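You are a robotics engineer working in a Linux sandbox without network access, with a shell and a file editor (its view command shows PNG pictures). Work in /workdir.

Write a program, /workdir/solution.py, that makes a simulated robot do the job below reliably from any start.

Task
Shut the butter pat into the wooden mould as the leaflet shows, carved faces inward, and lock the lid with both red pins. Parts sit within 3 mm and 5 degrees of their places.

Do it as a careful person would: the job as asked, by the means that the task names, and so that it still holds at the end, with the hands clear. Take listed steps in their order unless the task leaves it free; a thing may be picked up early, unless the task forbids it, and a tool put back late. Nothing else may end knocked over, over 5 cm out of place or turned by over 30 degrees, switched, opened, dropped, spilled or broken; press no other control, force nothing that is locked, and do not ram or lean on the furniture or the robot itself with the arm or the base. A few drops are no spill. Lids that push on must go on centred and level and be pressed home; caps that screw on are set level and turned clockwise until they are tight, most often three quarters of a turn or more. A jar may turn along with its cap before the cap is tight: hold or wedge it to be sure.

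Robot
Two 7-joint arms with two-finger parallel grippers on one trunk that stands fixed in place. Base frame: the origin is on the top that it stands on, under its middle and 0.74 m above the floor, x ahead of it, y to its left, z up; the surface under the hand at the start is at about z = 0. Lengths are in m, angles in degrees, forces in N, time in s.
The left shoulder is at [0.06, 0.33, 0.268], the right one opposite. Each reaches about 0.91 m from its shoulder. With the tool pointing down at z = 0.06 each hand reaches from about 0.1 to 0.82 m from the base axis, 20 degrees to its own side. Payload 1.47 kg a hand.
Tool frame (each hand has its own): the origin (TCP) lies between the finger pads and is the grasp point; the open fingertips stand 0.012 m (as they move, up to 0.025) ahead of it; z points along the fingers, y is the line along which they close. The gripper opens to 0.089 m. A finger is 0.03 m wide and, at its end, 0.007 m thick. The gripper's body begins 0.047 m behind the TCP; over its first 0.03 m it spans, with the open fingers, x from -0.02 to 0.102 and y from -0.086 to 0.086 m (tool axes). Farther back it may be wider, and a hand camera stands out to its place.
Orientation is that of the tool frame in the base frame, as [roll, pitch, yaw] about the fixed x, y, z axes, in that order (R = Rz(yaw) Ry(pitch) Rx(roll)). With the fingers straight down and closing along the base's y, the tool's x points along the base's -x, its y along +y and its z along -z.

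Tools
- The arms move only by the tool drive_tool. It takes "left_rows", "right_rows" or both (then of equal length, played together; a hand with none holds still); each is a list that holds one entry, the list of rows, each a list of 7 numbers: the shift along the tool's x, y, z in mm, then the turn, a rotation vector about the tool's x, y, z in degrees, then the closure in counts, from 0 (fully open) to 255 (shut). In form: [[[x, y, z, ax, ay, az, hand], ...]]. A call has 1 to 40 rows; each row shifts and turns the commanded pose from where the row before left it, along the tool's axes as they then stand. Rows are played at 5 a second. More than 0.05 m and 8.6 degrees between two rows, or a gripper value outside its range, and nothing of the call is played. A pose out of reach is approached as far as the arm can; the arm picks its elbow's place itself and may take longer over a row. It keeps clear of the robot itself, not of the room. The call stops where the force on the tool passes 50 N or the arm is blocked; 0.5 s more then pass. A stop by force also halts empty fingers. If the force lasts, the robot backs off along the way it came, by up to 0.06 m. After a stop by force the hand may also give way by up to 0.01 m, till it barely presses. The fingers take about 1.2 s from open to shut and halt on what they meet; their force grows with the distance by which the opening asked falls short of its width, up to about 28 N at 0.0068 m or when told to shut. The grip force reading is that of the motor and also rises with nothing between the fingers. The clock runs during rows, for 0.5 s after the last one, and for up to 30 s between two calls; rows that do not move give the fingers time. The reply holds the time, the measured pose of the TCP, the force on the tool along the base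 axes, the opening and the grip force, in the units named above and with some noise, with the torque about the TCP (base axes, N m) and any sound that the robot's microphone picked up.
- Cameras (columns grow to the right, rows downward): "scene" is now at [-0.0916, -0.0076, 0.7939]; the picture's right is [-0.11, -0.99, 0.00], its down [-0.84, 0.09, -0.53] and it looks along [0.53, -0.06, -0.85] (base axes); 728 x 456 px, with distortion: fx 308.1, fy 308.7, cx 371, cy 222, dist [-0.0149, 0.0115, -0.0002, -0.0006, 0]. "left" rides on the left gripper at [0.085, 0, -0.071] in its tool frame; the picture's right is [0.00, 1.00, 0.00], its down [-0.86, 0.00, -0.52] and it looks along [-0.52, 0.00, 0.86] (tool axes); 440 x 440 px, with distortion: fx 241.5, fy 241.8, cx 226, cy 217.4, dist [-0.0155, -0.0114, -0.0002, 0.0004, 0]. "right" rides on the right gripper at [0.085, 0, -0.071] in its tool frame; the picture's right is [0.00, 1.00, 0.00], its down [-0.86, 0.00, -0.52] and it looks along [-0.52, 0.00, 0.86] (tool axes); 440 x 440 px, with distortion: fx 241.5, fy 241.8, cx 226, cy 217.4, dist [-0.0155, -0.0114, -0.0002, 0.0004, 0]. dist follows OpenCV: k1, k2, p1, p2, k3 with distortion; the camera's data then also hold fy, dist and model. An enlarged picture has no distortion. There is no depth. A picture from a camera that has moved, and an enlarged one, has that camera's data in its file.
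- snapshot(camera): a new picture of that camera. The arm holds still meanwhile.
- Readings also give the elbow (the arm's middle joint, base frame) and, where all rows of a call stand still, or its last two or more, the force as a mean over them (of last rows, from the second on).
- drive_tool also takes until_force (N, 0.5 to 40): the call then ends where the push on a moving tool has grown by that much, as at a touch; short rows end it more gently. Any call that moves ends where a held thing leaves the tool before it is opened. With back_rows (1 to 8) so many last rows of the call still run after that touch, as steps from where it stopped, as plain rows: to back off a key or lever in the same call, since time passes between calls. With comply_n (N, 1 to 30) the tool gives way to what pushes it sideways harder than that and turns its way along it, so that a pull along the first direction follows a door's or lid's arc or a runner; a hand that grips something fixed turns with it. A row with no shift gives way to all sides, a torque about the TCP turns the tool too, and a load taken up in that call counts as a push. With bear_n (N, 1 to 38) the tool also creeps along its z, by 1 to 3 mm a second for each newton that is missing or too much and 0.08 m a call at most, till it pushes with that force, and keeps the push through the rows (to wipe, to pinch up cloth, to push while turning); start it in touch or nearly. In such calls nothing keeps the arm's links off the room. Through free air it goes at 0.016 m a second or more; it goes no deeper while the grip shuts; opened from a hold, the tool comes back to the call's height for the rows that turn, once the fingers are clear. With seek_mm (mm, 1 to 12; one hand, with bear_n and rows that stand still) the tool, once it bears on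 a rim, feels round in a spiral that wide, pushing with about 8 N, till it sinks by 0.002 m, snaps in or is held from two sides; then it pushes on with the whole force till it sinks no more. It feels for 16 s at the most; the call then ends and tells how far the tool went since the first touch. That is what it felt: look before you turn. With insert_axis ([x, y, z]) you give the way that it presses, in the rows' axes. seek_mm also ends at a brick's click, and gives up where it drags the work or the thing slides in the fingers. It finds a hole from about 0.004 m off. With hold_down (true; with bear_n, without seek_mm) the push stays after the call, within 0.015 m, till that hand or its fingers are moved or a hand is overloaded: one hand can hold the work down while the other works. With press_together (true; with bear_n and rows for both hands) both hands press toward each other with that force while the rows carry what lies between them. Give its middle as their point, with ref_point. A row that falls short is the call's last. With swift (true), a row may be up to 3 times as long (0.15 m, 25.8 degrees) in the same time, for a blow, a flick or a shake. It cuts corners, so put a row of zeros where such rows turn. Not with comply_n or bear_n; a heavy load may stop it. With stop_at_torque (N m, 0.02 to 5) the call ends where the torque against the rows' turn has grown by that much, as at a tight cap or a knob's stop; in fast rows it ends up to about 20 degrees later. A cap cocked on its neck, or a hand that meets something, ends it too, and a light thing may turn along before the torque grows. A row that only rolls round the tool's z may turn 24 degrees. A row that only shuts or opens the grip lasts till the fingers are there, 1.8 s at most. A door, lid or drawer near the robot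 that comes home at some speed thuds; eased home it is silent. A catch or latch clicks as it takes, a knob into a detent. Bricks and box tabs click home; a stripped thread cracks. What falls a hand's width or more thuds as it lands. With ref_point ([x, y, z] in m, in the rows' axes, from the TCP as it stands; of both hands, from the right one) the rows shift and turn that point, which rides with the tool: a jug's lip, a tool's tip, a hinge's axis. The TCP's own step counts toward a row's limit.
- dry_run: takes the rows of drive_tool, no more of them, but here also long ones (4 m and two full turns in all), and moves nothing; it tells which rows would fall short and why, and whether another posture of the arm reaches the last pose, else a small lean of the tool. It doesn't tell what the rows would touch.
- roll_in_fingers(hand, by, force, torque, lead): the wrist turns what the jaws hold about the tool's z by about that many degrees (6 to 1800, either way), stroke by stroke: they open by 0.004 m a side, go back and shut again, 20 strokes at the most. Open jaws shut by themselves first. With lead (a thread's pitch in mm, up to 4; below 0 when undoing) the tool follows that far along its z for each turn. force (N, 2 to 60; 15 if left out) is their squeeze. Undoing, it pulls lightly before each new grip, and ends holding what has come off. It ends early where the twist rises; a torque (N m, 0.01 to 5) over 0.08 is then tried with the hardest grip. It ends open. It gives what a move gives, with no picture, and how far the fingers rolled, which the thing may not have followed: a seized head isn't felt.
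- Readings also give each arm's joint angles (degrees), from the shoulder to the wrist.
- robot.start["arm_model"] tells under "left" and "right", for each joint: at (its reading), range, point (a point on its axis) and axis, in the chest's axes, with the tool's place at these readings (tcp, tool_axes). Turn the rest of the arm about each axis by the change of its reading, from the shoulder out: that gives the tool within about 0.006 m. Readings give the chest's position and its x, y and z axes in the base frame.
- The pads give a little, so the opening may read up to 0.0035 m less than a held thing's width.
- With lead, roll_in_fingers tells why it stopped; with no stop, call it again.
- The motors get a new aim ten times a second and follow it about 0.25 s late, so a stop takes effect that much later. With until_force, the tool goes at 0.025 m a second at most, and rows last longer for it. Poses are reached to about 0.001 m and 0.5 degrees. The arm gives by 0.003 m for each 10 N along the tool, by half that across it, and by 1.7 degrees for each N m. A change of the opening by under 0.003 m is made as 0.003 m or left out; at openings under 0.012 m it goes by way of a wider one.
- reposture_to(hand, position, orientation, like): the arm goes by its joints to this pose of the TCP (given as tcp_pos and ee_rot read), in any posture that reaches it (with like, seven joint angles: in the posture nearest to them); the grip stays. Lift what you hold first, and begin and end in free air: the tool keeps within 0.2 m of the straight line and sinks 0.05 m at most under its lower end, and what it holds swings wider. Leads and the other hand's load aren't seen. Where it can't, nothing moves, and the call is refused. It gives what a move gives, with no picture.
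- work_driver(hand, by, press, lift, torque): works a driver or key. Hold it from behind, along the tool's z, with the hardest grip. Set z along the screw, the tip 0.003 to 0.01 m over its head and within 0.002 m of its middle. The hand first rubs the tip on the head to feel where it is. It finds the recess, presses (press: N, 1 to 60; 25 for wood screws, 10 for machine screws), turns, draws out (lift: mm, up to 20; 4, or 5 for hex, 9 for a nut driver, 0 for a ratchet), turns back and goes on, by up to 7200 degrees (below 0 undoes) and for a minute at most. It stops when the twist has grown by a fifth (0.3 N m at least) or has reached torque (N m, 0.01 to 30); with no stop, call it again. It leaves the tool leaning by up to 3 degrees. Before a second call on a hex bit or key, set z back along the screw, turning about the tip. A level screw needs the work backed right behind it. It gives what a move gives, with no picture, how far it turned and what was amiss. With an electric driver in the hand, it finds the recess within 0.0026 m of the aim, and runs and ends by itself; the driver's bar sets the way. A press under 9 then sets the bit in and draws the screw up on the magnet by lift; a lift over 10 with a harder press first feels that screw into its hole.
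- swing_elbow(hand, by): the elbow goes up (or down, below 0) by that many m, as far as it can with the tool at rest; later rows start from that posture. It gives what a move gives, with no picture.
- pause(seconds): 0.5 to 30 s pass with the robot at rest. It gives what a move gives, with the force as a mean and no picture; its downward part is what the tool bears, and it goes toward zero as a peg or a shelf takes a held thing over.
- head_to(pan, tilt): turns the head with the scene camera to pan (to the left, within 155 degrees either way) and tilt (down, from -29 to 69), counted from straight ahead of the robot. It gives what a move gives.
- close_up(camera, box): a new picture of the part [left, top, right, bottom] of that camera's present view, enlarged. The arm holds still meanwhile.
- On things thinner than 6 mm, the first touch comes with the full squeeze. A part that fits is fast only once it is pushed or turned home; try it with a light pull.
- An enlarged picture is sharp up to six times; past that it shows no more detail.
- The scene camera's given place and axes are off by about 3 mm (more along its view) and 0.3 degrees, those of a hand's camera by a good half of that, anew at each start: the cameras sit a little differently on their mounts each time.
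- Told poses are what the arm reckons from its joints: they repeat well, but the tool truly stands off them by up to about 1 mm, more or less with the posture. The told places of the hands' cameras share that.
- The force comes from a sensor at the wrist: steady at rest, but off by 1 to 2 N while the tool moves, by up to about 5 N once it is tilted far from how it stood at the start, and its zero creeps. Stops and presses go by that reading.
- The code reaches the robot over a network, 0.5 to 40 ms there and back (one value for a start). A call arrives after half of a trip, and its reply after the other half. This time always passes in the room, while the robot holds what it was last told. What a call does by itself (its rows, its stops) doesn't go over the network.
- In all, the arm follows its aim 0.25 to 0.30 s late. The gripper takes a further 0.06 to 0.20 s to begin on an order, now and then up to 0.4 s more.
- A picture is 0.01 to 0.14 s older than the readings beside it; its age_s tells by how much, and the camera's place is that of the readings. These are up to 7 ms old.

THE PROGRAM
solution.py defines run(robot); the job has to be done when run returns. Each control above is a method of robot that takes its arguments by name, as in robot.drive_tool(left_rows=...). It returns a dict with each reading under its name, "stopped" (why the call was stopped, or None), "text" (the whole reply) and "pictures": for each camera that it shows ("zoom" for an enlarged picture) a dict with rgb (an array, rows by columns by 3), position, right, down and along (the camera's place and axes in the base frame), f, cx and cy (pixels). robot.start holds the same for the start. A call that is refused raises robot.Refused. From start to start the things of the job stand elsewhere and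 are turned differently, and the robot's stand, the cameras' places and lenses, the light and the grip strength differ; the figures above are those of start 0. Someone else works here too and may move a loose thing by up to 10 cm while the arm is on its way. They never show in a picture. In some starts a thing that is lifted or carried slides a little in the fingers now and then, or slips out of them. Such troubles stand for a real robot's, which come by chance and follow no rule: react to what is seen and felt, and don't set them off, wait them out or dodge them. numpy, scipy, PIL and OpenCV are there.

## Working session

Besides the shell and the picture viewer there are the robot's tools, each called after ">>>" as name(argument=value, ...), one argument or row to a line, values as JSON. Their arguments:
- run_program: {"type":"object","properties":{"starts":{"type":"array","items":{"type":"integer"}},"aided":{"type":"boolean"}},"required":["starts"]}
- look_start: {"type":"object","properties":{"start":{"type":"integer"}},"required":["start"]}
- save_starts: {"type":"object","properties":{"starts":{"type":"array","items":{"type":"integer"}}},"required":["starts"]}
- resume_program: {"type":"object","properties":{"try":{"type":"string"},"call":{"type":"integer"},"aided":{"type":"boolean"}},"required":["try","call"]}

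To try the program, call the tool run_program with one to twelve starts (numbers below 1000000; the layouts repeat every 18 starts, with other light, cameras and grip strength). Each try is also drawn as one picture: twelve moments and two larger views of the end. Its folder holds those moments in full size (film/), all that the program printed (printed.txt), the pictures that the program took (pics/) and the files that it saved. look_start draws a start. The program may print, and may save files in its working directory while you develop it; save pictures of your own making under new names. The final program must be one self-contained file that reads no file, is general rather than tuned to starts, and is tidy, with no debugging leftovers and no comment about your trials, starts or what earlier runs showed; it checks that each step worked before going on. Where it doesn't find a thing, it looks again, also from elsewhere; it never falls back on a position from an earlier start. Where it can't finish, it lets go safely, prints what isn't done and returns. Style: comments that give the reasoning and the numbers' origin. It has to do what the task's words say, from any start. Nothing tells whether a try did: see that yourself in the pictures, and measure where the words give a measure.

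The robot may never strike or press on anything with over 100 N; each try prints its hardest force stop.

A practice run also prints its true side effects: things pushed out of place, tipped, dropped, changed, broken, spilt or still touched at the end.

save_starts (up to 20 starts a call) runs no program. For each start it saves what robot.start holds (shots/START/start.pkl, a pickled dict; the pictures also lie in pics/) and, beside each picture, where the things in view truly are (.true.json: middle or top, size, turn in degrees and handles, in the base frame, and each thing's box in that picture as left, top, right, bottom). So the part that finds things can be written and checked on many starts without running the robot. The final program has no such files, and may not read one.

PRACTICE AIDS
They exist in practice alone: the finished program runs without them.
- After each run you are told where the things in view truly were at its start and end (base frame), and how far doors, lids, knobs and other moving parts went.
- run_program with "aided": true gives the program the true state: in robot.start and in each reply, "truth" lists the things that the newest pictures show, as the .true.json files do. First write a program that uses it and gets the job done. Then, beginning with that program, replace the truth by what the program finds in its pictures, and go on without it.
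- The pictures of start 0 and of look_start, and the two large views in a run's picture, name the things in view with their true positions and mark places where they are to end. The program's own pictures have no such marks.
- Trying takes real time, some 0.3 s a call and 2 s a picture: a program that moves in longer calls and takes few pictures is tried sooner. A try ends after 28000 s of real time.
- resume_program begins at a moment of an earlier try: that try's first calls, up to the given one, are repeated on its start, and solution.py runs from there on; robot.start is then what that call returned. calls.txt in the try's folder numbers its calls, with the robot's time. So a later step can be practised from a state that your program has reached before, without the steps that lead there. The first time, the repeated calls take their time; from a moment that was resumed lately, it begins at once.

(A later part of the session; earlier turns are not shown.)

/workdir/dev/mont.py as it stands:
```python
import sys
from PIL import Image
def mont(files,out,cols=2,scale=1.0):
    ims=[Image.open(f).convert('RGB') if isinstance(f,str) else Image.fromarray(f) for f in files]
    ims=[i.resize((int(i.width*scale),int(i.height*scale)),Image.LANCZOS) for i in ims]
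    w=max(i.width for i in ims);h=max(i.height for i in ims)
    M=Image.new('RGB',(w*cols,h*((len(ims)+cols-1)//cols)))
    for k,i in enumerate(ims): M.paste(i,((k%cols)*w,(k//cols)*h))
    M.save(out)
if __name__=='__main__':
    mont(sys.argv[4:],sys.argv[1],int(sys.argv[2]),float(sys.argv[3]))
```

```bash
cd /workdir/dev; cat rig.py
```

```text
from arm import *
from see import *


class Trouble(Exception):
    """A step didn't work."""


class Arm(Chain):
    """One arm: its latest readings and its moves."""

    def __init__(self, rig, name):
        super().__init__(name, rig.robot.start)
        self.rig, self.name = rig, name
        self.note(rig.robot.start)
        self.aim = self.T               # the commanded pose, from which rows are counted
        self.closure = 0
        self.load = None                # what the hand holds: a Body in the tool frame
        self.lens = inv(self.T) @ View(rig.robot.start["pictures"][name]).T      # the camera's pose as told
        self.correction = np.eye(4)     # and how it truly sits
        self.calibrated = False
        self.parked = self.balls(PARKED, hand_balls(WIDEST))

    def note(self, reply):
        def read(key):
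            return np.array(reply[f"{self.name}_{key}"], float)

        self.T = pose(read("tcp_pos"), Rot.from_euler("xyz", read("ee_rot"), degrees=True).as_matrix())
        self.q = np.radians(read("joint angles"))
        self.opening, self.squeeze = float(read("opening")), float(read("finger_force"))
        self.force = read("wrist_force")

    @property
    def other(self):
        return next(arm for arm in self.rig.arms if arm is not self)

    def riders(self, opening=None, load=None):
        """Balls in the tool frame for the hand and for a load."""
        balls = hand_balls(self.opening if opening is None else opening)
        if load is not None:
            points = apply(load.T, load.shape.points[::len(load.shape.points) // 40])
            balls = np.r_[balls, np.c_[points, np.full(len(points), 8 * MM)]]
        return balls

    def standing(self):
        return self.balls(self.q, self.riders(load=self.load))

    # ----- straight moves

    def rows(self, poses):
        steps = [untwist(inv(A) @ B) for A, B in zip([self.aim] + poses, poses)]
        return [[*map(float, v[:3] / MM), *map(float, np.degrees(v[3:])), self.closure] for v in steps]

    def drive(self, poses, **options):
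        """One row for each pose. Returns why the hand didn't get there, or None."""
        for i in range(0, len(poses), 40):
            part = poses[i:i + 40]
            reply = self.rig.call("drive_tool", **{f"{self.name}_rows": [self.rows(part)]}, **options)
            distance, angle = apart(self.T, part[-1])
            stop = reply["stopped"] or ("it fell short" if distance > 4 * MM or angle > 2 else None)
            self.aim = self.T if stop else part[-1]
            if stop:
                return stop
        return None

    def feel(self, T, force):
        """Goes slowly to T; tells whether something stopped the hand on the way."""
        return self.drive(between(self.aim, T, 5 * MM, 3), until_force=force) is not None

    def move(self, *poses):
        """Straight moves through free air."""
        stop = self.drive([T for A, B in zip((self.aim,) + poses, poses) for T in between(A, B, 0.025, 7)])
        if stop:
            raise Trouble(f"the {self.name} hand was stopped: {stop}")

    def creep(self, T, force):
        """Like feel, but true to 0.3 mm or so. The joints lag by up to a millimetre, much the same all
        along a slow move, so each step is aimed off by what the readings showed after the last."""
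        start, lag = self.aim, np.zeros(6)
        way = unit(T[:3, 3] - start[:3, 3]) @ T[:3, :3]
        for goal in between(start, T, 2.5 * MM, 2):
            if self.drive([goal @ twist(-lag)], until_force=force):
                return True
            error = untwist(inv(goal) @ self.T)
            error[:3] -= way * (error[:3] @ way)
            lag += 0.7 * error
        return False

    def set_opening(self, opening):
        closure = int(round(255 * (1 - opening / WIDEST)))
        if closure != self.closure:
            self.closure = closure
            self.drive([self.aim])

    # ----- choosing postures

    def costs(self, q, riders, bodies, avoid=None):
        """How bad each posture is; infinite if a link comes within 10 mm of anything. The other
        arm counts as parked, unless its balls are given."""
        balls = self.balls(q, riders)
        avoid = self.other.parked if avoid is None else avoid
        gap = np.minimum.reduce([self.self_gap(balls), ball_gaps(balls, avoid).min((1, 2)) - 0.005,
                                 self.rig.gap(balls[:, 10:len(LINK_BALLS)], bodies) - 0.005])
        return np.where(gap > 0.01, self.strain(q) + (np.maximum(0, 0.04 - gap) / 0.02) ** 2, np.inf)

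    def flow(self, q, poses, riders, bodies):
        """Where the straight ways through the poses take each of the postures q, and the worst cost on the way."""
        q, worst = np.array(q), np.zeros(len(q))
        for T in (T for A, B in zip(poses, poses[1:]) for T in between(A, B, 0.04, 12)):
            alive = np.isfinite(worst)
            if not alive.any():
                break
            q[alive], reached = self.follow(q[alive], T)
            worst[alive] = np.maximum(worst[alive], np.where(reached, self.costs(q[alive], riders, bodies), np.inf))
        return q, worst

    def postures(self, poses, riders, bodies, avoid=None):
        """A dozen unlike postures at poses[0] from which the ways through the other poses are free, and their costs."""
        q = self.solve(poses[-1])
        if len(q) == 0:
            return q, np.zeros(0)
        q = q[np.argsort(self.strain(q))[:160]]
        costs, chosen = self.costs(q, riders, bodies, avoid), []
        for i in np.argsort(costs):
            if np.isfinite(costs[i]) and len(chosen) < 12 and all(abs(q[i] - q[j]).max() > 0.35 for j in chosen):
                chosen.append(i)
        q, worst = self.flow(q[chosen], poses[::-1], riders, bodies)
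        worst = np.maximum(worst, costs[chosen])
        return q[np.isfinite(worst)], worst[np.isfinite(worst)]

    # ----- free moves by the joints

    def route(self, goal, bodies):
        """Postures to pass on the way to `goal`, found by growing random trees from both ends."""
        riders, other = self.riders(load=self.load), self.other.standing()

        def gap(q):
            balls = self.balls(q, riders)
            return np.minimum.reduce([self.self_gap(balls) + 0.005, ball_gaps(balls, other).min((1, 2)) - 0.01,
                                      self.rig.gap(balls[:, 10:], bodies), (balls[:, 10:, 2] - balls[:, 10:, 3]).min(1) - 0.05])

        ends = np.array([self.q, goal])
        allowed = np.minimum(gap(ends) - 0.003, 0.025)
        lean = max(0.9 if self.load else 1.7, *(np.arccos(-self.frames(ends)[0][:, 6, 2, 2]) + 0.15))

        def free(a, b):
            q = np.linspace(a, b, 2 + int(abs(b - a).max() / 0.035))
            # Ends that are closer to something than 25 mm may be left at that distance.
            needed = np.minimum(0.025, (allowed + 0.05 * abs(q[:, None] - ends).max(2)).min(1))
            return (-self.frames(q)[0][:, 6, 2, 2] > math.cos(lean)).all() and (gap(q) > needed).all()

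        if free(*ends):
            return [goal]
        random = np.random.default_rng(0)
        trees = [[ends[0]], [ends[1]]], [[None], [None]]
        for attempt in range(1500):
            side = attempt % 2
            nodes, others = trees[0][side], trees[0][1 - side]
            wish = ends[0] + random.random() * (ends[1] - ends[0]) + random.normal(0, 0.25 + attempt / 1200, 7)
            wish = wish.clip(self.limits[:, 0] + 0.1, self.limits[:, 1] - 0.1)
            near = int(np.linalg.norm(np.array(nodes) - wish, axis=1).argmin())
            new = nodes[near] + (wish - nodes[near]) * min(1, 0.6 / abs(wish - nodes[near]).max())
            if not free(nodes[near], new):
                continue
            nodes.append(new)
            trees[1][side].append(near)
            meet = int(np.linalg.norm(np.array(others) - new, axis=1).argmin())
            if free(new, others[meet]):
                halves = []
                for tree, i in ((0, meet if side else len(nodes) - 1), (1, len(nodes) - 1 if side else meet)):
                    halves.append([])
                    while i is not None:
                        halves[-1].append(trees[0][tree][i])
                        i = trees[1][tree][i]
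                way, short = halves[0][::-1] + halves[1], []
                while len(way) > 1:
                    way = way[next(k for k in range(len(way) - 1, 0, -1) if k == 1 or free(way[0], way[k])):]
                    short.append(way[0])
                return short
        return None

    def legs(self, a, b):
        """Splits a joint move till each leg keeps to reposture_to's corridor with room to spare."""
        places = self.frames(np.linspace(a, b, 15))[1][:, 6]
        straight = np.linspace(places[0], places[-1], 15)
        if np.linalg.norm(places - straight, axis=1).max() < 0.14 and places[:, 2].min() > straight[:, 2].min() - 0.035:
            return [b]
        return self.legs(a, (a + b) / 2) + self.legs((a + b) / 2, b)

    def travel(self, goal, bodies):
        if abs(goal - self.q).max() < (0.15 if goal is PARKED else 0.02):
            return
        route = self.route(goal, bodies)
        if route is None:
            raise Trouble(f"no free way for the {self.name} arm")
        for q in [leg for a, b in zip([self.q] + route, route) for leg in self.legs(a, b)]:
            T = self.tool(q)
            reply = self.rig.call("reposture_to", hand=self.name, position=T[:3, 3].tolist(), like=np.degrees(q).tolist(),
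                                  orientation=Rot.from_matrix(T[:3, :3]).as_euler("xyz", degrees=True).tolist())
            self.aim = self.T if reply["stopped"] else T
            if reply["stopped"]:
                raise Trouble(f"the {self.name} arm was stopped: {reply['stopped']}")

    # ----- pictures

    def look(self, points=None):
        """A picture from the hand's camera, enlarged round the points if there are any."""
        if points is None:
            picture = self.rig.call("snapshot", camera=self.name)["pictures"][self.name]
        else:
            lens = self.rig.robot.start["pictures"][self.name]
            picture = self.rig.close_up(self.name, lens, self.T @ self.lens, points)
        hands = [Body(hand_shape(round(arm.opening / MM)), arm.T) for arm in self.rig.arms]
        return View(picture, self.correction, hands)

    def calibrate(self):
        """Finds how the camera sits on its mount from the outline of the wide open fingers."""
        self.set_opening(WIDEST)
        ends = np.array(mirrored(finger_pieces(WIDEST, 28), 1)) * MM
        view = self.look(apply(self.T, ends.reshape(-1, 3)))
        fingers = Shape(apply(inv(self.lens), ends) / MM, 1)
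        fingers.sharp[:] = False        # black on black: only the outline shows
        view.blockers = []
        # The mounts are said to be off by about 1.5 mm, more along the view, and by 0.15 degrees.
        found = fit(fingers, view.T, [view], spread((1.2, 1.2, 2.5), 0.15))
        if found.match > 0.45:
            self.correction, self.calibrated = inv(found.T) @ view.T, True


class Rig:
    """The robot with both arms."""

    def __init__(self, robot):
        self.robot = robot
        self.arms = [Arm(self, "left"), Arm(self, "right")]
        self.area = None                # the corners of the table's part that is known to be clear

    def call(self, control, **arguments):
        try:
            reply = getattr(self.robot, control)(**arguments)
        except self.robot.Refused as refusal:
            raise Trouble(f"{control} was refused: {refusal}") from None
        if "left_tcp_pos" in reply:
            for arm in self.arms:
                arm.note(reply)
        return reply

    def gap(self, balls, bodies):
        """Room round the balls. Where the cameras haven't surveyed, things up to 0.3 m tall may stand."""
        outside = 1.0 if self.area is None else np.maximum(self.area[0] - balls[..., :2], balls[..., :2] - self.area[1]).max(-1)
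        return np.minimum(room_gap(balls, bodies), np.maximum(-outside, balls[..., 2] - 0.3 - balls[..., 3]).min(-1))

    def close_up(self, camera, lens, T, points):
        local = apply(inv(T), points)
        uv = [lens["cx"], lens["cy"]] + lens["f"] * local[:, :2] / np.maximum(local[:, 2:], 0.02)
        size = np.array(lens["rgb"].shape[1::-1])
        low, high = uv.min(0).clip(0, size), uv.max(0).clip(0, size)
        half = size / 2 * np.clip(((high - low + 12) / size).max(), 1 / 6, 1)     # no more detail past 6 times
        middle = ((low + high) / 2).clip(half, size - half)
        corners = [int(v) for v in np.r_[middle - half, middle + half]]
        return self.call("close_up", camera=camera, box=corners)["pictures"]["zoom"]

    def overview(self):
        """The scene camera's view of the whole table, from four pictures enlarged 2.5 times."""
        self.call("head_to", pan=0, tilt=60)
        wide = View(self.call("snapshot", camera="scene")["pictures"]["scene"])
        tiles = [View(self.call("close_up", camera="scene", box=[u, v, u + 291, v + 182])["pictures"]["zoom"])
                 for u in (95, 360) for v in (50, 185)]
        return mosaic(wide, tiles).cover(np.concatenate([arm.standing() for arm in self.arms] + [NECK[:5]]))
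```

```bash
cd /workdir/dev; cat hold.py
```

```text
from rig import *
from table import *


# ---------------------------------------------------------------------------------------------
# How each part is held and where it goes
# ---------------------------------------------------------------------------------------------

# width: between the pads; open, release: the opening to come and to let go with;
# gates: how far from its seat the part first meets something, the tight one last (all mm).
Handling = collections.namedtuple("Handling", "width open release gates")
HANDLING = {"tall side": Handling(10, 30, 30, (8,)), "low side": Handling(10, 30, 18, (60, 29)),
            "butter": Handling(56, 78, 66, (60,)), "lid": Handling(30, 55, 55, (37,)), "pin": Handling(10, 20, 20, (50,))}
# Seats in the base's frame. A side's carved face is its +y face, so it looks at the middle.
SEATS = {"tall side": [turn(Z, a) @ shift(0, -40 * MM, 10 * MM) for a in (0, 180)],
         "low side": [turn(Z, a) @ shift(0, -40 * MM, 18 * MM) for a in (90, 270)],
         "butter": [turn(Z, a) @ shift(z=18 * MM) for a in range(0, 360, 45)],
         "lid": [turn(Z, a) @ shift(z=68 * MM) for a in (0, 180)],
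         "pin": [shift(x * MM, 0, 95.9 * MM) @ turn(Z, a) for x in (78, -78) for a in (90, 270)]}
# A pin goes in only till the pads (15.5 mm) are near the lid's ear (15 mm); it is pushed the rest.
PIN_SHORT = 32 * MM
# There is no room for fingers beside the butter, so it slips from them over this last stretch.
BUTTER_FALL = 26 * MM
CLEARANCE = 1.5 * MM        # between the hand and what it isn't to touch

# spin: a turn that leaves the thing as it is; tool: the hand's pose in the frame so turned.
Grasp = collections.namedtuple("Grasp", "cost spin tool")
# route: poses to pass, or a posture to go to; posture: which of those offered it starts from.
Delivery = collections.namedtuple("Delivery", "cost posture seat route")


def from_above(kind, height, yaw=0, lean=0, aside=0):
    """The hand's pose with the fingertips at that height (mm). It leans toward its camera,
    in the plane of the pads, and stands `aside` mm to the camera's side of the middle."""
    return turn(Z, yaw) @ shift(aside * MM, 0, height * MM) @ turn(X, 180) @ turn(Y, -lean) @ shift(z=-fingertip(HANDLING[kind].width * MM))


def grasps(kind):
    same = np.eye(4)
    if kind == "tall side":
        return [Grasp(abs(lean) / 10, same, from_above(kind, 43, yaw, lean)) for yaw in (0, 180) for lean in (0, 20, -20)]
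    if kind == "low side":      # held upright, the finger's link meets the post before the side is down
        return [Grasp(cost, same, from_above(kind, 44, yaw, lean, aside))
                for yaw in (0, 180) for cost, lean, aside in ((0, 22, 8), (0.5, 0, 0), (2, -22, -8))]
    if kind == "butter":        # by its top, as there is no room for fingers in the mould
        return [Grasp(abs(lean) / 10, turn(Z, yaw), from_above(kind, 36, 0, lean)) for yaw in range(0, 360, 30) for lean in (0, 15, -15, -30)]
    if kind == "lid":           # from across it the camera sees both ears
        return [Grasp(abs(lean) / 15 + (yaw % 180 == 0), same, from_above(kind, 33, yaw, lean))
                for yaw in (90, 270, 0, 180) for lean in (0, 15, -15, 30, -30)]
    # A pin is taken between its cradles; to reach a far one the hand rolls round it.
    return [Grasp(abs(roll) / 20, turn(Z, yaw) @ turn(X, roll), from_above(kind, -6)) for yaw in (0, 180) for roll in (0, 15, -15, 25, -25, 35, -35, 45, -45)]


def off_seat(kind, seat, distance):
    """The pose that far from the seat along the way in."""
    return seat @ shift(-distance) if kind == "pin" else shift(z=distance) @ seat


def over_seat(kind, seat):
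    """Where the way in starts: 25 mm above the posts' tops."""
    T = off_seat(kind, seat, (HANDLING[kind].gates[0] + 10) * MM)
    return shift(z=0.14 - T[2, 3]) @ T


def looking_at(point, azimuth, slant, distance):
    """The pose of an upright camera that has the point in the middle of its picture."""
    return shift(*point) @ turn(Z, azimuth + 90) @ turn(X, 180 + slant) @ shift(z=-distance)


def placed(T, balls):
    return np.c_[apply(T, balls[:, :3]), balls[:, 3]]


class Planner:
    """Chooses arm, grasp, seat and postures together, so that a part that is picked up can be fitted."""

    def __init__(self, rig, table):
        self.rig, self.table = rig, table
        self.shortfalls = {}

    def free_seats(self, kind):
        return [seat for seat in SEATS[kind] if all(apart(seat, part.seat)[0] > 0.02 for part in self.table.fitted(kind))]

    def shortfall(self, kind, seat, tool):
        """How far from its seat the part has to be let go, for the opening hand to touch nothing."""
        bodies = [Body(SHAPES["base"], np.eye(4))] + [Body(part.shape, part.seat) for part in self.table.fitted()]
        key = kind, len(bodies), seat.tobytes(), tool.tobytes()
        if key not in self.shortfalls:
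            self.shortfalls[key] = next((distance for distance in PIN_SHORT * (kind == "pin") + np.arange(0, 45) * MM
                                         if all(hand_gap(off_seat(kind, seat, distance) @ tool, opening * MM, bodies) > CLEARANCE
                                                for opening in (HANDLING[kind].width, HANDLING[kind].release))), None)
        return self.shortfalls[key]

    def way_in(self, thing, seat, tool):
        """The hand's poses from over the seat to where it lets go; None if the hand has no room."""
        kind, base = thing.kind, self.table.base
        short = self.shortfall(kind, seat, tool)
        if short is None:
            return None
        distances = [(HANDLING[kind].gates[0] + 10) * MM] + [0.085] * (kind == "pin") + [short]      # it draws back to push a pin
        poses = [base.T @ T @ tool for T in [over_seat(kind, seat)] + [off_seat(kind, seat, d) for d in distances]]
        loose = [other for other in self.table.standing(thing) if other is not base and other.seat is None]
        return poses if all(hand_gap(T, HANDLING[kind].release * MM, loose) > 5 * MM for T in poses) else None

    def delivery(self, arm, thing, tool, start, postures, costs, bound=np.inf):
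        """The best way to a seat for a hand that holds the thing at `tool` and stands at `start` in one of the
        postures. A load is best carried low and straight; failing that, the arm goes by its joints."""
        kind, bodies, best = thing.kind, self.table.standing(thing), None
        riders = arm.riders(HANDLING[kind].release * MM, Body(thing.shape, inv(tool)))
        for seat in sorted(self.free_seats(kind), key=lambda seat: apart(start, self.table.base.T @ seat @ tool)[1]):
            way = self.way_in(thing, seat, tool)
            if way is None:
                continue
            drop = self.shortfall(kind, seat, tool) - (kind == "pin") * PIN_SHORT - (kind == "butter") * BUTTER_FALL
            raised = shift(z=max(0, way[0][2, 3] - start[2, 3])) @ start
            halfway, angle = raised @ twist(untwist(inv(raised) @ way[0]) / 2), apart(raised, way[0])[1]
            other_way_round = pose(halfway[:3, 3], turn(Z, 180)[:3, :3] @ halfway[:3, :3])
            for via, toll in ((halfway, angle / 200), (other_way_round, (360 - angle) / 200), (None, 5)):
                toll += max(0, drop) / (5 * MM)
                if toll + costs.min() >= bound or via is other_way_round and angle < 90:
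                    continue
                if via is None:
                    goals, worst = arm.postures(way, riders, bodies)
                    routes = [(worst[j] + 0.3 * np.linalg.norm(goal - q), i, goal) for j, goal in enumerate(goals) for i, q in enumerate(postures)]
                else:
                    swept = [T for A, B in ((raised, via), (via, way[0])) for T in between(A, B, 0.03, 15)]
                    if self.rig.gap(np.concatenate([placed(T, riders) for T in swept]), bodies) < 5 * MM:
                        continue
                    worst = arm.flow(postures, [start, raised, via] + way, riders, bodies)[1]
                    routes = [(cost, i, [raised, via, way[0]]) for i, cost in enumerate(worst)]
                for cost, i, route in routes:
                    if toll + costs[i] + cost < bound:
                        bound = toll + costs[i] + cost
                        best = Delivery(bound, i, seat, route)
        return best

    def reach(self, thing, grasp):
        """The hand's poses before, at and after the grasp."""
        T = thing.T @ grasp.spin @ grasp.tool
        return T @ shift(z=-0.08), T, shift(z=0.03) @ T

    def room(self, thing, grasp):
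        """The least gap round the hand as it comes down on the thing and shuts."""
        T, handling, bodies = self.reach(thing, grasp)[1], HANDLING[thing.kind], self.table.standing(thing)
        return min(hand_gap(T @ shift(z=-back * MM), opening * MM, bodies)
                   for back, opening in ((0, handling.width), (0, handling.open), (25, handling.open), (50, handling.open)))

    def fetch(self, things):
        """The best (thing, arm, grasp, posture to start from)."""
        kind, best, least = things[0].kind, None, np.inf
        for grasp, thing in sorted(itertools.product(grasps(kind), things), key=lambda pair: pair[0].cost):
            room = self.room(thing, grasp)
            for arm in self.rig.arms if room > CLEARANCE else ():
                toll = grasp.cost + max(0, 4 * MM - room) / MM
                if toll + 0.5 >= least:
                    continue
                poses, riders, bodies = self.reach(thing, grasp), arm.riders(HANDLING[kind].open * MM), self.table.standing(thing)
                postures, costs = arm.postures(poses, riders, bodies)
                if len(postures):
                    costs = costs + toll + 0.1 * np.linalg.norm(arm.q - postures, axis=1)
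                    lifted = arm.flow(postures, poses, riders, bodies)[0]
                    delivery = self.delivery(arm, thing, grasp.tool, poses[-1], lifted, costs, least - 0.2)
                    if delivery:
                        best, least = (thing, arm, grasp, postures[delivery.posture]), delivery.cost
        if best is None:
            raise Trouble(f"no hand can take the {kind} to its place")
        return best

    def viewpoint(self, arms, point, outlooks, avoid=None):
        """The best (arm, posture) for a hand's camera to look at the point. Each outlook is a cost
        and the camera's place: its azimuth, its slant from plumb and its distance."""
        best, least, bodies = None, np.inf, self.table.standing()
        for (toll, azimuth, slant, distance), arm, spin in itertools.product(sorted(outlooks), arms, (0, 60, -60, 180)):
            # The fingers fill the lower part of the picture, so the point is put 10 degrees above its middle.
            T = looking_at(point, azimuth, slant, distance) @ turn(Z, spin) @ turn(X, -10) @ inv(arm.lens)
            toll, riders = toll + abs(spin) / 90, arm.riders()
            if toll < least and self.rig.gap(placed(T, riders), bodies) > 0.03:
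                postures, costs = arm.postures([T], riders, bodies, avoid)
                for q, cost in zip(postures, toll + costs + 0.1 * np.linalg.norm(arm.q - postures, axis=1)):
                    if cost < least:
                        best, least = (arm, q), cost
        return best

    def watchpoint(self, arm, thing, seat):
        """Where the other hand can watch this one fit the thing. What slides in the fingers does so along
        the pads, which the holding hand's camera sees edge-on; so the other looks at the pads face-on."""
        way = self.way_in(thing, seat, inv(arm.load.T))
        riders, bodies, q = arm.riders(load=arm.load), self.table.standing(), arm.q[None]
        swept = [arm.standing()]
        for A, B in zip([arm.T] + way, way):
            q = arm.flow(q, [A, B], riders, bodies)[0]
            swept.append(arm.balls(q[0], riders))
        swept = np.concatenate(swept) + [0, 0, 0, 0.01]
        points = apply(way[1] @ arm.load.T, thing.shape.points[::7])
        screens = bodies + [Body(hand_shape(round(arm.opening / MM)), way[1])]
        point, outlooks = (2 * points.mean(0) + self.table.base.middle) / 3, []
        for side, off, slant, distance in itertools.product((90, -90), (0, 20, -20, 40, -40, 55, -55), (55, 42), (0.34, 0.42)):
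            azimuth = heading(way[1]) + side + off
            eye = looking_at(point, azimuth, slant, distance)[:3, 3]
            hidden = np.any([body.hides(eye, points, 0) for body in screens], 0).mean()
            sight_line = np.c_[np.linspace(eye, point, 12)[:9], np.full(9, 0.02)]
            if ball_gaps(sight_line, swept[swept[:, 3] > 0.054]).min() > 0:
                outlooks.append((5 * hidden + (off / 40) ** 2 + (slant < 50) / 2 + (distance > 0.4) / 2, azimuth, slant, distance))
        return self.viewpoint([arm.other], point, outlooks, swept)
```

```bash
cd /workdir/dev; cat job.py dbg.py ev.py build.py p2.py
```

```text
from hold import *


# ---------------------------------------------------------------------------------------------
# The job
# ---------------------------------------------------------------------------------------------

ORDER = ("tall side", "tall side", "low side", "low side", "butter", "lid", "pin", "pin")      # as on the leaflet
TOUCH = 3.5         # N: just above the 2 N by which the force reading is off in a move


class Job:
    def __init__(self, robot):
        self.rig, self.table = Rig(robot), Table()
        self.planner = Planner(self.rig, self.table)

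    # ----- getting about and finding things

    def go(self, arm, posture):
        """Moves one arm; the other gets out of the way first."""
        for mover, goal in ((arm.other, PARKED), (arm, posture)):
            mover.travel(goal, self.table.standing())

    def prepare(self):
        for arm in self.rig.arms:       # above all that may stand on the table
            arm.move(shift(z=max(0, 0.37 - arm.T[2, 3])) @ arm.T)
            arm.calibrate()
        self.survey()

    def survey(self):
        """Seeks anew, with the scene camera, whatever isn't where it was."""
        for arm in sorted(self.rig.arms, key=lambda arm: abs(arm.q - PARKED).max()):
            arm.travel(PARKED, self.table.standing())
        view = self.rig.overview()
        self.table.forget_moved(view)
        self.table.survey(view, *TABLE)
        places = np.concatenate([thing.corners for thing in self.table.standing()] + [[arm.shoulder for arm in self.rig.arms]])
        self.rig.area = places[:, :2].min(0) - 0.05, places[:, :2].max(0) + 0.05

    def inspect(self, point, azimuths, distance):
        """Brings a hand's camera over the point; gives that arm, or None if none gets there."""
        found = self.planner.viewpoint(point, azimuths, distance)
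        if found is None:
            return None
        self.go(*found)
        return found[0]

    def search(self, kind):
        """Looks for a thing that the scene camera doesn't show: from close by, round the board and the rack first."""
        table = self.table
        spots = [thing.middle for thing in (table.board, table.rack, table.base) if thing.T is not None]
        grid = [np.array([x, y, 0]) for x in np.arange(TABLE[0, 0] + 0.1, TABLE[1, 0], 0.25) for y in np.arange(TABLE[0, 1] + 0.1, TABLE[1, 1], 0.25)]
        for spot in spots + sorted(grid, key=lambda p: min((np.linalg.norm(p - s) for s in spots), default=0)):
            arm = self.inspect(spot, range(0, 360, 45), 0.36)
            if arm:
                table.survey(arm.look(), spot[:2] - 0.22, spot[:2] + 0.22)
            if table.loose(kind):
                return
        raise Trouble(f"the {kind} is nowhere to be seen")

    def read_faces(self, side):
        """Looks at a side's faces from a slant, first from the robot's side of it."""
        for azimuths in ((90, 270), (90,), (270,)):
            arm = self.inspect(side.middle, heading(side.T) + np.array(azimuths), 0.27)
            if arm:
                self.table.sort_sides(arm.look(np.concatenate([thing.corners for thing in self.table.loose(*SIDES)])))
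            if side.faced:
                return
        raise Trouble(f"the carved face of a {side.kind} can't be told")

    def find(self, kind):
        """The loose things of that kind, once at least one is known."""
        for seek in (self.survey, lambda: self.search(kind)):
            if not self.table.loose(kind):
                seek()
        while unread := [side for side in self.table.loose(kind) if not side.faced]:
            self.read_faces(unread[0])
        return self.table.loose(kind)

    # ----- taking a part

    def approach(self, kind):
        """Brings a hand over a thing of that kind, which its camera then shows to lie just below."""
        table = self.table
        for _ in range(4):
            thing, arm, grasp, posture = self.planner.fetch(self.find(kind))
            if not arm.calibrated:
                arm.calibrate()
            arm.set_opening(HANDLING[kind].open * MM)
            self.go(arm, posture)
            planned = thing.T
            if not table.track_around(thing, arm.look()):
                self.survey()
                continue
            table.track(thing, arm.look(thing.corners), 0.02)
            if apart(planned, thing.T)[0] < 0.025 and self.planner.room(thing, grasp) > CLEARANCE / 2:
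                return thing, arm, grasp
        raise Trouble(f"the {kind} isn't where it was seen")

    def pick(self, kind):
        thing, arm, grasp = self.approach(kind)
        before, at, after = self.planner.reach(thing, grasp)
        width = HANDLING[kind].width * MM
        arm.move(before @ shift(z=0.025))
        if arm.feel(at, TOUCH + 1):
            raise Trouble(f"the hand met something over the {kind}")
        arm.set_opening(width - 1.2 * MM if kind == "butter" else 0)
        print(f"closed {arm.opening*1000:.1f} {arm.squeeze}")
        if abs(arm.opening - width) > 4 * MM:
            raise Trouble(f"the fingers missed the {kind}")
        thing.held, arm.load = True, Body(thing.shape, inv(grasp.tool))
        arm.feel(shift(z=0.015) @ at, 15)
        arm.move(after)
        return thing, arm

    # ----- fitting it

    def sight(self, arm, thing, close):
        """Measures the base and the held thing in the same pictures, so that the camera's errors cancel."""
        table, base = self.table, self.table.base
        thing.T = arm.T @ arm.load.T
        views = [arm.look(np.r_[base.corners, thing.corners])]
        if not table.track(base, views[0], 0.02):
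            return False
        if close:
            ends = [thing.shape.corners[side * thing.shape.corners[:, 0] > thing.shape.high[0] - 0.022] for side in (1, -1)]
            for end in ends if thing.kind != "butter" else [thing.shape.corners]:
                points = apply(thing.T, end)
                views.append(arm.look(np.r_[points, apply(self.goal, end)]))
            table.put(base, table.match(base, base.T, views, reach=1.5 * MM).T)
        # The pads hold it centred and square between them; along them it may have slid.
        round_ = thing.kind in ("lid", "butter")
        play = spread((3, 0.3, 3), (1, 4, 4) if round_ else (0.3, 4, 0.3)).reshape(2, 3)
        sigma = np.sqrt(play ** 2 @ arm.load.T[:3, :3] ** 2).ravel()
        if thing.kind in ("pin", "butter"):
            sigma[3 if thing.kind == "pin" else 5] = 1e-4
        found = table.match(thing, thing.T, views, sigma)
        if found.match < 0.5:
            raise Trouble(f"the {thing.kind} doesn't lie in the fingers as it did")
        thing.T, arm.load.T = found.T, inv(arm.T) @ found.T
        return True

    def bring(self, arm, thing):
        """Carries the thing over a seat, which is returned."""
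        for _ in range(3):
            if self.table.base.T is None:
                raise Trouble("the base is nowhere to be seen")
            options = self.planner.deliveries(arm, thing, inv(arm.load.T))
            if not options:
                raise Trouble(f"the {arm.name} hand can't take the {thing.kind} to its place")
            _, seat, posture = min(options, key=lambda option: option[0] + 0.3 * np.linalg.norm(option[2] - arm.q))
            self.go(arm, posture)
            planned = self.table.base.T
            if not self.sight(arm, thing, False):
                self.survey()
            elif apart(planned, self.table.base.T)[0] < 0.025:
                return seat
        raise Trouble("the base isn't where it was seen")

    def fit_in(self, arm, thing, seat):
        kind, base = thing.kind, self.table.base
        gates = np.array(HANDLING[kind].gates) * MM
        short = self.planner.shortfall(kind, seat, inv(arm.load.T))

        def hand(distance, aside=(0, 0, 0)):
            return base.T @ off_seat(kind, seat @ shift(*aside), distance) @ inv(arm.load.T)

        def left():
            """How far the thing still is from its seat."""
            error = (inv(base.T @ seat) @ arm.T @ arm.load.T)[:3, 3]
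            return -error[0] if kind == "pin" else error[2]

        arm.move(base.T @ over_seat(kind, seat) @ inv(arm.load.T))
        arm.move(hand(gates[0] + 12 * MM), until_force=8)
        for k, gate in enumerate(gates):
            arm.feel(hand(gate + 10 * MM), TOUCH)
            self.goal = base.T @ off_seat(kind, seat, gate)
            if not self.sight(arm, thing, True):
                raise Trouble("the base isn't where it was seen")
            arm.feel(hand(gate + 7 * MM), TOUCH)
            stopped = arm.creep(hand(max(short, gate - 5 * MM)), TOUCH)
            print(f"gate {gate} stopped {stopped} left {left()*1000:.1f} force {arm.force}")
            if stopped:
                raise Trouble(f"the {kind} caught on an edge")
        stopped = arm.feel(hand(short if short else -1.5 * MM), TOUCH + 1)
        print(f"end stopped {stopped} left {left()*1000:.1f} short {short} force {arm.force}")
        if left() > short + 2 * MM:
            raise Trouble(f"the {kind} didn't go in")
        arm.set_opening(HANDLING[kind].release * MM)
        tool = inv(arm.load.T)
        thing.held, arm.load, thing.T = False, None, base.T @ seat
        if kind == "pin":
            self.push_pin(arm, base.T @ seat, tool)
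        arm.feel(shift(z=0.02) @ arm.aim, 8)
        arm.move(shift(z=0.06) @ arm.aim)

    def push_pin(self, arm, seat, tool):
        """Pushes the pin home with the edge of the shut fingers. Its tail sags till the ear bears it, so
        the fingers rise as they push: dragged downward, it would jam in the hole like a drawer."""
        def hand(back, below):
            return seat @ shift(-(35 + 15.5 + back) * MM, 0, -below * MM) @ from_above("pin", -6)

        arm.feel(hand(40, 0), TOUCH)
        arm.set_opening(0)
        arm.feel(hand(37, 9), TOUCH)
        stopped = arm.feel(hand(6, 1), TOUCH) or arm.creep(hand(0, 0), TOUCH)
        print(f"push stopped {stopped} force {arm.force}")
        arm.feel(arm.aim @ shift(-5 * MM), TOUCH + 2)

    def check(self, arm, thing, seat):
        """Whether the thing that the hand has just left sits within 2 mm and 3 degrees of its seat."""
        table, base = self.table, self.table.base
        views = [arm.look(base.corners), arm.look(thing.corners)]
        if not table.track(base, views[0], 0.02):
            raise Trouble("the base isn't where it was seen")
        table.put(base, table.match(base, base.T, views, reach=1.5 * MM).T)
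        sigma = spread((3, 3, 1), (2, 2, 2))
        if thing.kind in ("pin", "butter"):
            sigma[3 if thing.kind == "pin" else 5] = 1e-4
        found = table.match(thing, base.T @ seat, views, sigma)
        distance, angle = apart(base.T @ seat, found.T)
        print(f"check {thing.kind} match {found.match:.2f} err {untwist(inv(base.T @ seat) @ found.T) * [1e3,1e3,1e3,57,57,57]}")
        if found.match < 0.5 or distance > 2.5 * MM or angle > 3:
            raise Trouble(f"the {thing.kind} doesn't sit right")
        thing.seat, thing.T = inv(base.T) @ found.T, found.T

    def do(self, kind):
        thing, arm = self.pick(kind)
        seat = self.bring(arm, thing)
        self.fit_in(arm, thing, seat)
        self.check(arm, thing, seat)


def run(robot):
    job = Job(robot)
    try:
        job.prepare()
        for kind in ORDER:
            job.do(kind)
        job.survey()
    except Trouble as trouble:
        print("Not done:", trouble)
from job import *


import os, pickle, time, traceback
np.set_printoptions(precision=2, suppress=True, linewidth=200)
_LOG = open("log.txt", "w"); _N = [0]; _EV = []; _JOB = []; _T0 = time.time(); _CLOCK = [0]
_print = print
def _log(*a):
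    _LOG.write(f"[{_N[0]} {_CLOCK[0]:.0f}s] " + " ".join(map(str, a)) + "\n"); _LOG.flush()
def print(*a):
    _log("PRINT", *a)
    if str(a[0]).startswith(("Not done", "!", "Done")): _print(f"[{_N[0]}]", *a)
def _p(T): return "None" if T is None else f"({T[0,3]*1e3:.1f},{T[1,3]*1e3:.1f},{T[2,3]*1e3:.1f} y{heading(T):.1f} t{math.degrees(math.acos(min(1,abs(T[2,2])))):.1f})"
def _state():
    j = _JOB[0]
    return dict(things=[{k: v for k, v in vars(t).items() if k != "shape"} for t in j.table.things], area=j.rig.area,
                arms=[dict(T=a.T, q=a.q, aim=a.aim, opening=a.opening, closure=a.closure, correction=a.correction, calibrated=a.calibrated, load=a.load and a.load.T) for a in j.rig.arms])
_call = Rig.call
def _logged_call(self, control, **k):
    r = _call(self, control, **k); _N[0] += 1; _CLOCK[0] = r.get("clock", _CLOCK[0])
    name = k.get("hand") or k.get("camera") or ("left" if "left_rows" in k else "right")
    a = next((a for a in self.arms if a.name == name), None)
    if control in ("drive_tool", "reposture_to", "pause"):
        rows = k.get(name + "_rows", [[]])[0]
        _log("   ", control[:5], name[0], len(rows), _p(a.T), f"F{a.force} o{a.opening*1e3:.1f} g{a.squeeze}", r["stopped"] or "", {x: y for x, y in r.items() if x in ("sound", "sounds", "heard") and y} or "")
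        if r["stopped"] or "thud" in r["text"] or "heard" in r["text"]: _log("TEXT", r["text"][:400].replace("\n", " | "))
    return r
Rig.call = _logged_call
_match = Table.match
def _logged_match(self, thing, T, views, *a, **k):
    f = _match(self, thing, T, views, *a, **k)
    _EV.append(dict(n=_N[0], views=[getattr(v, "n", None) for v in views], i=self.things.index(thing), T0=T, T=f.T, match=f.match, seen=f.seen, state=_state()))
    if getattr(views[0], "n", None): _log("  fit", thing.kind, f"m{f.match:.2f} s{f.seen:.2f}", _p(f.T), untwist(inv(T) @ f.T) * [1e3, 1e3, 1e3, 57.3, 57.3, 57.3])
    return f
Table.match = _logged_match
_look = Arm.look
def _logged_look(self, *a):
    v = _look(self, *a); v.n = (_N[0], self.name); return v
Arm.look = _logged_look
def _wrap(name, f):
    def g(self, *a, **k):
        _log("==", name, *[getattr(x, "kind", getattr(x, "name", x if isinstance(x, (str, bool)) else "")) for x in a])
        if name in ("do", "fit_in", "check", "bring"): _STATES[_N[0]] = _state()
        try: r = f(self, *a, **k)
        except Trouble as e:
            _log("TROUBLE in", name, e); raise
        if name in ("survey", "search", "read_faces"):
            for t in self.table.things: _log("     ", t.kind, _p(t.T), "" if t.faced else "unfaced", "" if t.seat is None else "fitted")
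        return r
    return g
_STATES = {}
for _name, _f in list(vars(Job).items()):
    if callable(_f) and not _name.startswith("_") and not isinstance(_f, staticmethod): setattr(Job, _name, _wrap(_name, _f))
_init = Job.__init__
def _job_init(self, robot):
    _init(self, robot); _JOB.append(self)
Job.__init__ = _job_init
_run = run
def run(robot):
    try: _run(robot)
    except Exception:
        _log(traceback.format_exc()); _print(traceback.format_exc()[-600:])
    finally:
        _log("real time", time.time() - _T0, "cpu", time.process_time())
        pickle.dump(dict(events=_EV, states=_STATES, last=_state(), start={k: v for k, v in robot.start.items()}), open("log.pkl", "wb"))
import sys,glob,pickle,json,time; sys.path.insert(0,'/workdir/dev')
from job import *
from mont import mont
from shapes import draw
from PIL import Image
np.set_printoptions(precision=2,suppress=True,linewidth=170)
class Run:
    def __init__(s,name):
        s.dir=glob.glob(f'/workdir/runs/{name}')[0];s.log=pickle.load(open(s.dir+'/log.pkl','rb'));s.ev=s.log['events']
        ns=[int(l.split()[0]) for l in open(s.dir+'/calls.txt') if l.split()[-1] in('snapshot','close_up')]
        fs=[f for f in sorted(glob.glob(s.dir+'/pics/*.png')) if '/000_' not in f];s.files=dict(zip(ns[::-1],fs[::-1]))
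    def pic(s,n,cam='*'):
        f=s.files[n];d=json.load(open(f[:-3]+'json'));d['rgb']=np.array(Image.open(f).convert('RGB'));return d
    def view(s,nv,state):
        n,name=nv;a=state['arms'][name=='right']
        return View(s.pic(n),a['correction'],[Body(hand_shape(round(a['opening']/MM)),a['T'])])
    def table(s,state):
        tb=Table()
        for t,d in zip(tb.things,state['things']): vars(t).update(d)
        return tb
    def event(s,n,kind,k=-1):
        e=[e for e in s.ev if e['n']==n and e['state']['things'][e['i']]['kind'].startswith(kind)][k]
        tb=s.table(e['state']);return e,tb,tb.things[e['i']],[s.view(v,e['state']) for v in e['views']]
if __name__=='__main__':
    ims=[]
    for spec in sys.argv[1:]:
        name,n,kind=spec.split(':');e,tb,th,views=Run(name).event(int(n),kind)
        ims+=[draw(v,[Body(th.shape,e['T'])],tb.known(th),1.5) for v in views]
    mont(ims,'/workdir/pics/a.png',min(3,len(ims)),1 if len(ims)<3 else .8)
import sys,re
out=''
for f in sys.argv[1:]:
    s=open(f'/workdir/dev/{f}.py').read()
    s=re.sub(r'^from (geo|arm|rig|parts|see|job|shapes|table|hold) import \*\n','',s,flags=re.M)
    out+=s.rstrip('\n')+'\n\n'
open('/workdir/solution.py','w').write(out.rstrip('\n')+'\n')
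from data import *; from hold import *
class Fake:
    def __init__(s,n): s.start=pickle.load(open(f'/workdir/shots/{n}/start.pkl','rb'))
def setup(s):
    rig=Rig(Fake(s));tb=Table()
    for k,T in truth(s):
        t=next(t for t in tb.things if t.kind==k and t.T is None);t.T=T@turn(Z,180) if k in SIDES else T;t.faced=True
    for a in rig.arms: a.q=PARKED;a.T=a.tool(PARKED);a.opening=.03
    pts=np.concatenate([t.corners for t in tb.known()]+[[a.shoulder for a in rig.arms]])[:,:2]
    rig.area=pts.min(0)-.05,pts.max(0)+.05
    return rig,tb
def plan_all(rig,tb):
    P=Planner(rig,tb);line=''
    for k in ['tall side']*2+['low side']*2+['butter','lid','pin','pin']:
        t0=time.time()
        try:
            th,arm,g,q=P.fetch([t for t in tb.things if t.kind==k and t.seat is None]);t1=time.time()
            poses=P.reach(th,g);q,c=arm.flow(q[None],poses,arm.riders(.03),tb.standing(th));arm.q=q[0];arm.T=poses[-1];arm.opening=HANDLING[k].width*MM
            arm.load=Body(th.shape,inv(g.tool));th.held=True
            d=P.delivery(arm,th,g.tool,arm.T,q,np.zeros(1))
            arm.q=arm.flow(q,[arm.T]+d.route,arm.riders(),tb.standing())[0][0] if isinstance(d.route,list) else d.route;arm.T=arm.tool(arm.q);arm.other.q=PARKED
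            t2=time.time();w=P.watchpoint(arm,th,d.seat);ws='NOWATCH'
            if w:
                cam=w[0].tool(w[1])@w[0].lens;v=cam[:3,3]-(tb.base.T@d.seat)[:3,3]
                ws=f'w{math.degrees(math.acos(abs(unit(v[:2])@unit(arm.T[:2,1])))):.0f}'+('' if w[0].route(w[1],tb.standing()) else 'NOROUTE')
            line+=f' {k[:3]}:{arm.name[0]} g{g.cost:.1f} p{c[0]:.1f} d{d.cost:.1f}{"" if isinstance(d.route,list) else "JOINT"} {ws} {t1-t0:.0f}+{time.time()-t2:.0f}s|'
            th.seat=d.seat;th.T=tb.base.T@d.seat;th.held=False;arm.load=None;arm.opening=.03
        except Trouble as e:
            line+=f' {k[:3]}:FAIL|';th=next(t for t in tb.things if t.kind==k and t.seat is None);th.seat=P.free_seats(k)[0];th.T=tb.base.T@th.seat
    return line
if __name__=='__main__':
  for s in map(int,sys.argv[1:]): print(s,plan_all(*setup(s)),flush=True)
```

```bash
cd /workdir; ls runs; ls runs/008*; ls runs/008_start0/pics | head -5; ls start0/pics; cat dev/data.py; cat shots/0/pics/000_scene.true.json 2>/dev/null | head -c 3500
```

```text
002_start1
003_start1
004_start1
005_start19
006_start36
006_start37
006_start38
006_start39
006_start40
006_start41
006_start42
006_start43
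006_start44
006_start45
006_start46
006_start47
007_start48
007_start49
007_start50
007_start51
007_start52
007_start53
008_start0
008_start2
008_start3
009_start2
runs/008_start0:
calls.txt
film
film.png
log.pkl
log.txt
pics
printed.txt
solution.py

runs/008_start2:
calls.txt
film
film.png
log.pkl
log.txt
pics
printed.txt
solution.py

runs/008_start3:
calls.txt
film
film.png
log.pkl
log.txt
pics
printed.txt
solution.py
000_left.json
000_left.png
000_right.json
000_right.png
000_scene.json
000_left.json
000_left.png
000_right.json
000_right.png
000_scene.json
000_scene.png
import sys,glob,pickle,time; sys.path.insert(0,'/workdir/dev')
import numpy as np
from mont import mont
np.set_printoptions(precision=2,suppress=True,linewidth=170)
def survey(s): return pickle.load(open(glob.glob(f'/workdir/runs/00[67]_start{s}/log.pkl')[0],'rb'))
from parts import *
KIND={'butter mould base':'base','tall carved side':'tall side','low carved side':'low side','butter pat':'butter','mould lid':'lid','locking pin':'pin','slotted rack':'rack','butter board':'board','butter mould leaflet':'leaflet'}
import json
def truth(s):
    """[(kind,T)] of layout s%18, merged from all sources"""
    th=list(survey(36+s%18)[1])
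    for c in ('scene','left','right'): th+=json.load(open(f'/workdir/shots/{s%18}/pics/000_{c}.true.json'))['things']
    out=[]
    for t in th:
        k=KIND.get(t['name'])
        if not k: continue
        c=np.array(t['centre']);T=shift(*c)@turn(Z,t['yaw']+(90 if k=='pin' else 0))@shift(*-SHAPES[k].middle)
        if k=='leaflet': T[2,3]=0
        if not any(k==k2 and np.linalg.norm(T2[:3,3]-T[:3,3])<.02 for k2,T2 in out): out.append((k,T))
    if not any(k=='board' for k,_ in out):
        p=sorted([T for k,T in out if k=='pin'],key=lambda T:(inv(T@turn(Z,-90))[0,3]),reverse=True)[0]
        out.append(('board',p@turn(Z,-90)@shift(-.02,.065,-.027)))
    return out
{"time_s": 0.0, "things": [{"name": "butter mould base", "centre": [0.451, -0.088, 0.058], "size": [0.2, 0.132, 0.115], "yaw": 64.0, "tilt": 0, "foot_top_z": [0.0, 0.115], "box": [341, 174, 416, 233]}, {"name": "tall carved side", "centre": [0.163, 0.06, 0.044], "size": [0.12, 0.01, 0.068], "yaw": 6.0, "tilt": 0, "foot_top_z": [0.01, 0.078], "box": [327, 269, 340, 325]}, {"name": "low carved side", "centre": [0.169, 0.001, 0.04], "size": [0.12, 0.01, 0.06], "yaw": 6.0, "tilt": 0, "foot_top_z": [0.01, 0.07], "box": [351, 266, 364, 319]}, {"name": "tall carved side", "centre": [0.175, -0.059, 0.044], "size": [0.12, 0.01, 0.068], "yaw": 6.0, "tilt": 0, "foot_top_z": [0.01, 0.078], "box": [374, 260, 389, 314]}, {"name": "low carved side", "centre": [0.181, -0.119, 0.04], "size": [0.12, 0.01, 0.06], "yaw": 6.0, "tilt": 0, "foot_top_z": [0.01, 0.07], "box": [395, 257, 413, 310]}, {"name": "butter pat", "centre": [0.741, -0.209, 0.023], "size": [0.056, 0.056, 0.046], "yaw": 172.0, "tilt": 0, "foot_top_z": [0.0, 0.046], "box": [394, 123, 411, 143]}, {"name": "mould lid", "centre": [0.704, 0.033, 0.035], "size":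 [0.2, 0.092, 0.05], "yaw": -161.0, "tilt": 0, "foot_top_z": [0.01, 0.06], "box": [318, 129, 353, 167]}, {"name": "locking pin", "centre": [0.76, -0.09, 0.027], "size": [0.01, 0.07, 0.01], "yaw": 0.0, "tilt": 0, "foot_top_z": [0.022, 0.032], "box": [359, 129, 379, 134]}, {"name": "locking pin", "centre": [0.825, -0.09, 0.027], "size": [0.01, 0.07, 0.01], "yaw": 0.0, "tilt": 0, "foot_top_z": [0.022, 0.032], "box": [358, 117, 377, 121]}, {"name": "slotted rack", "centre": [0.172, -0.029, 0.011], "size": [0.18, 0.26, 0.022], "yaw": 6.0, "tilt": 0, "foot_top_z": [0.0, 0.022], "box": [316, 255, 426, 340]}]}
```

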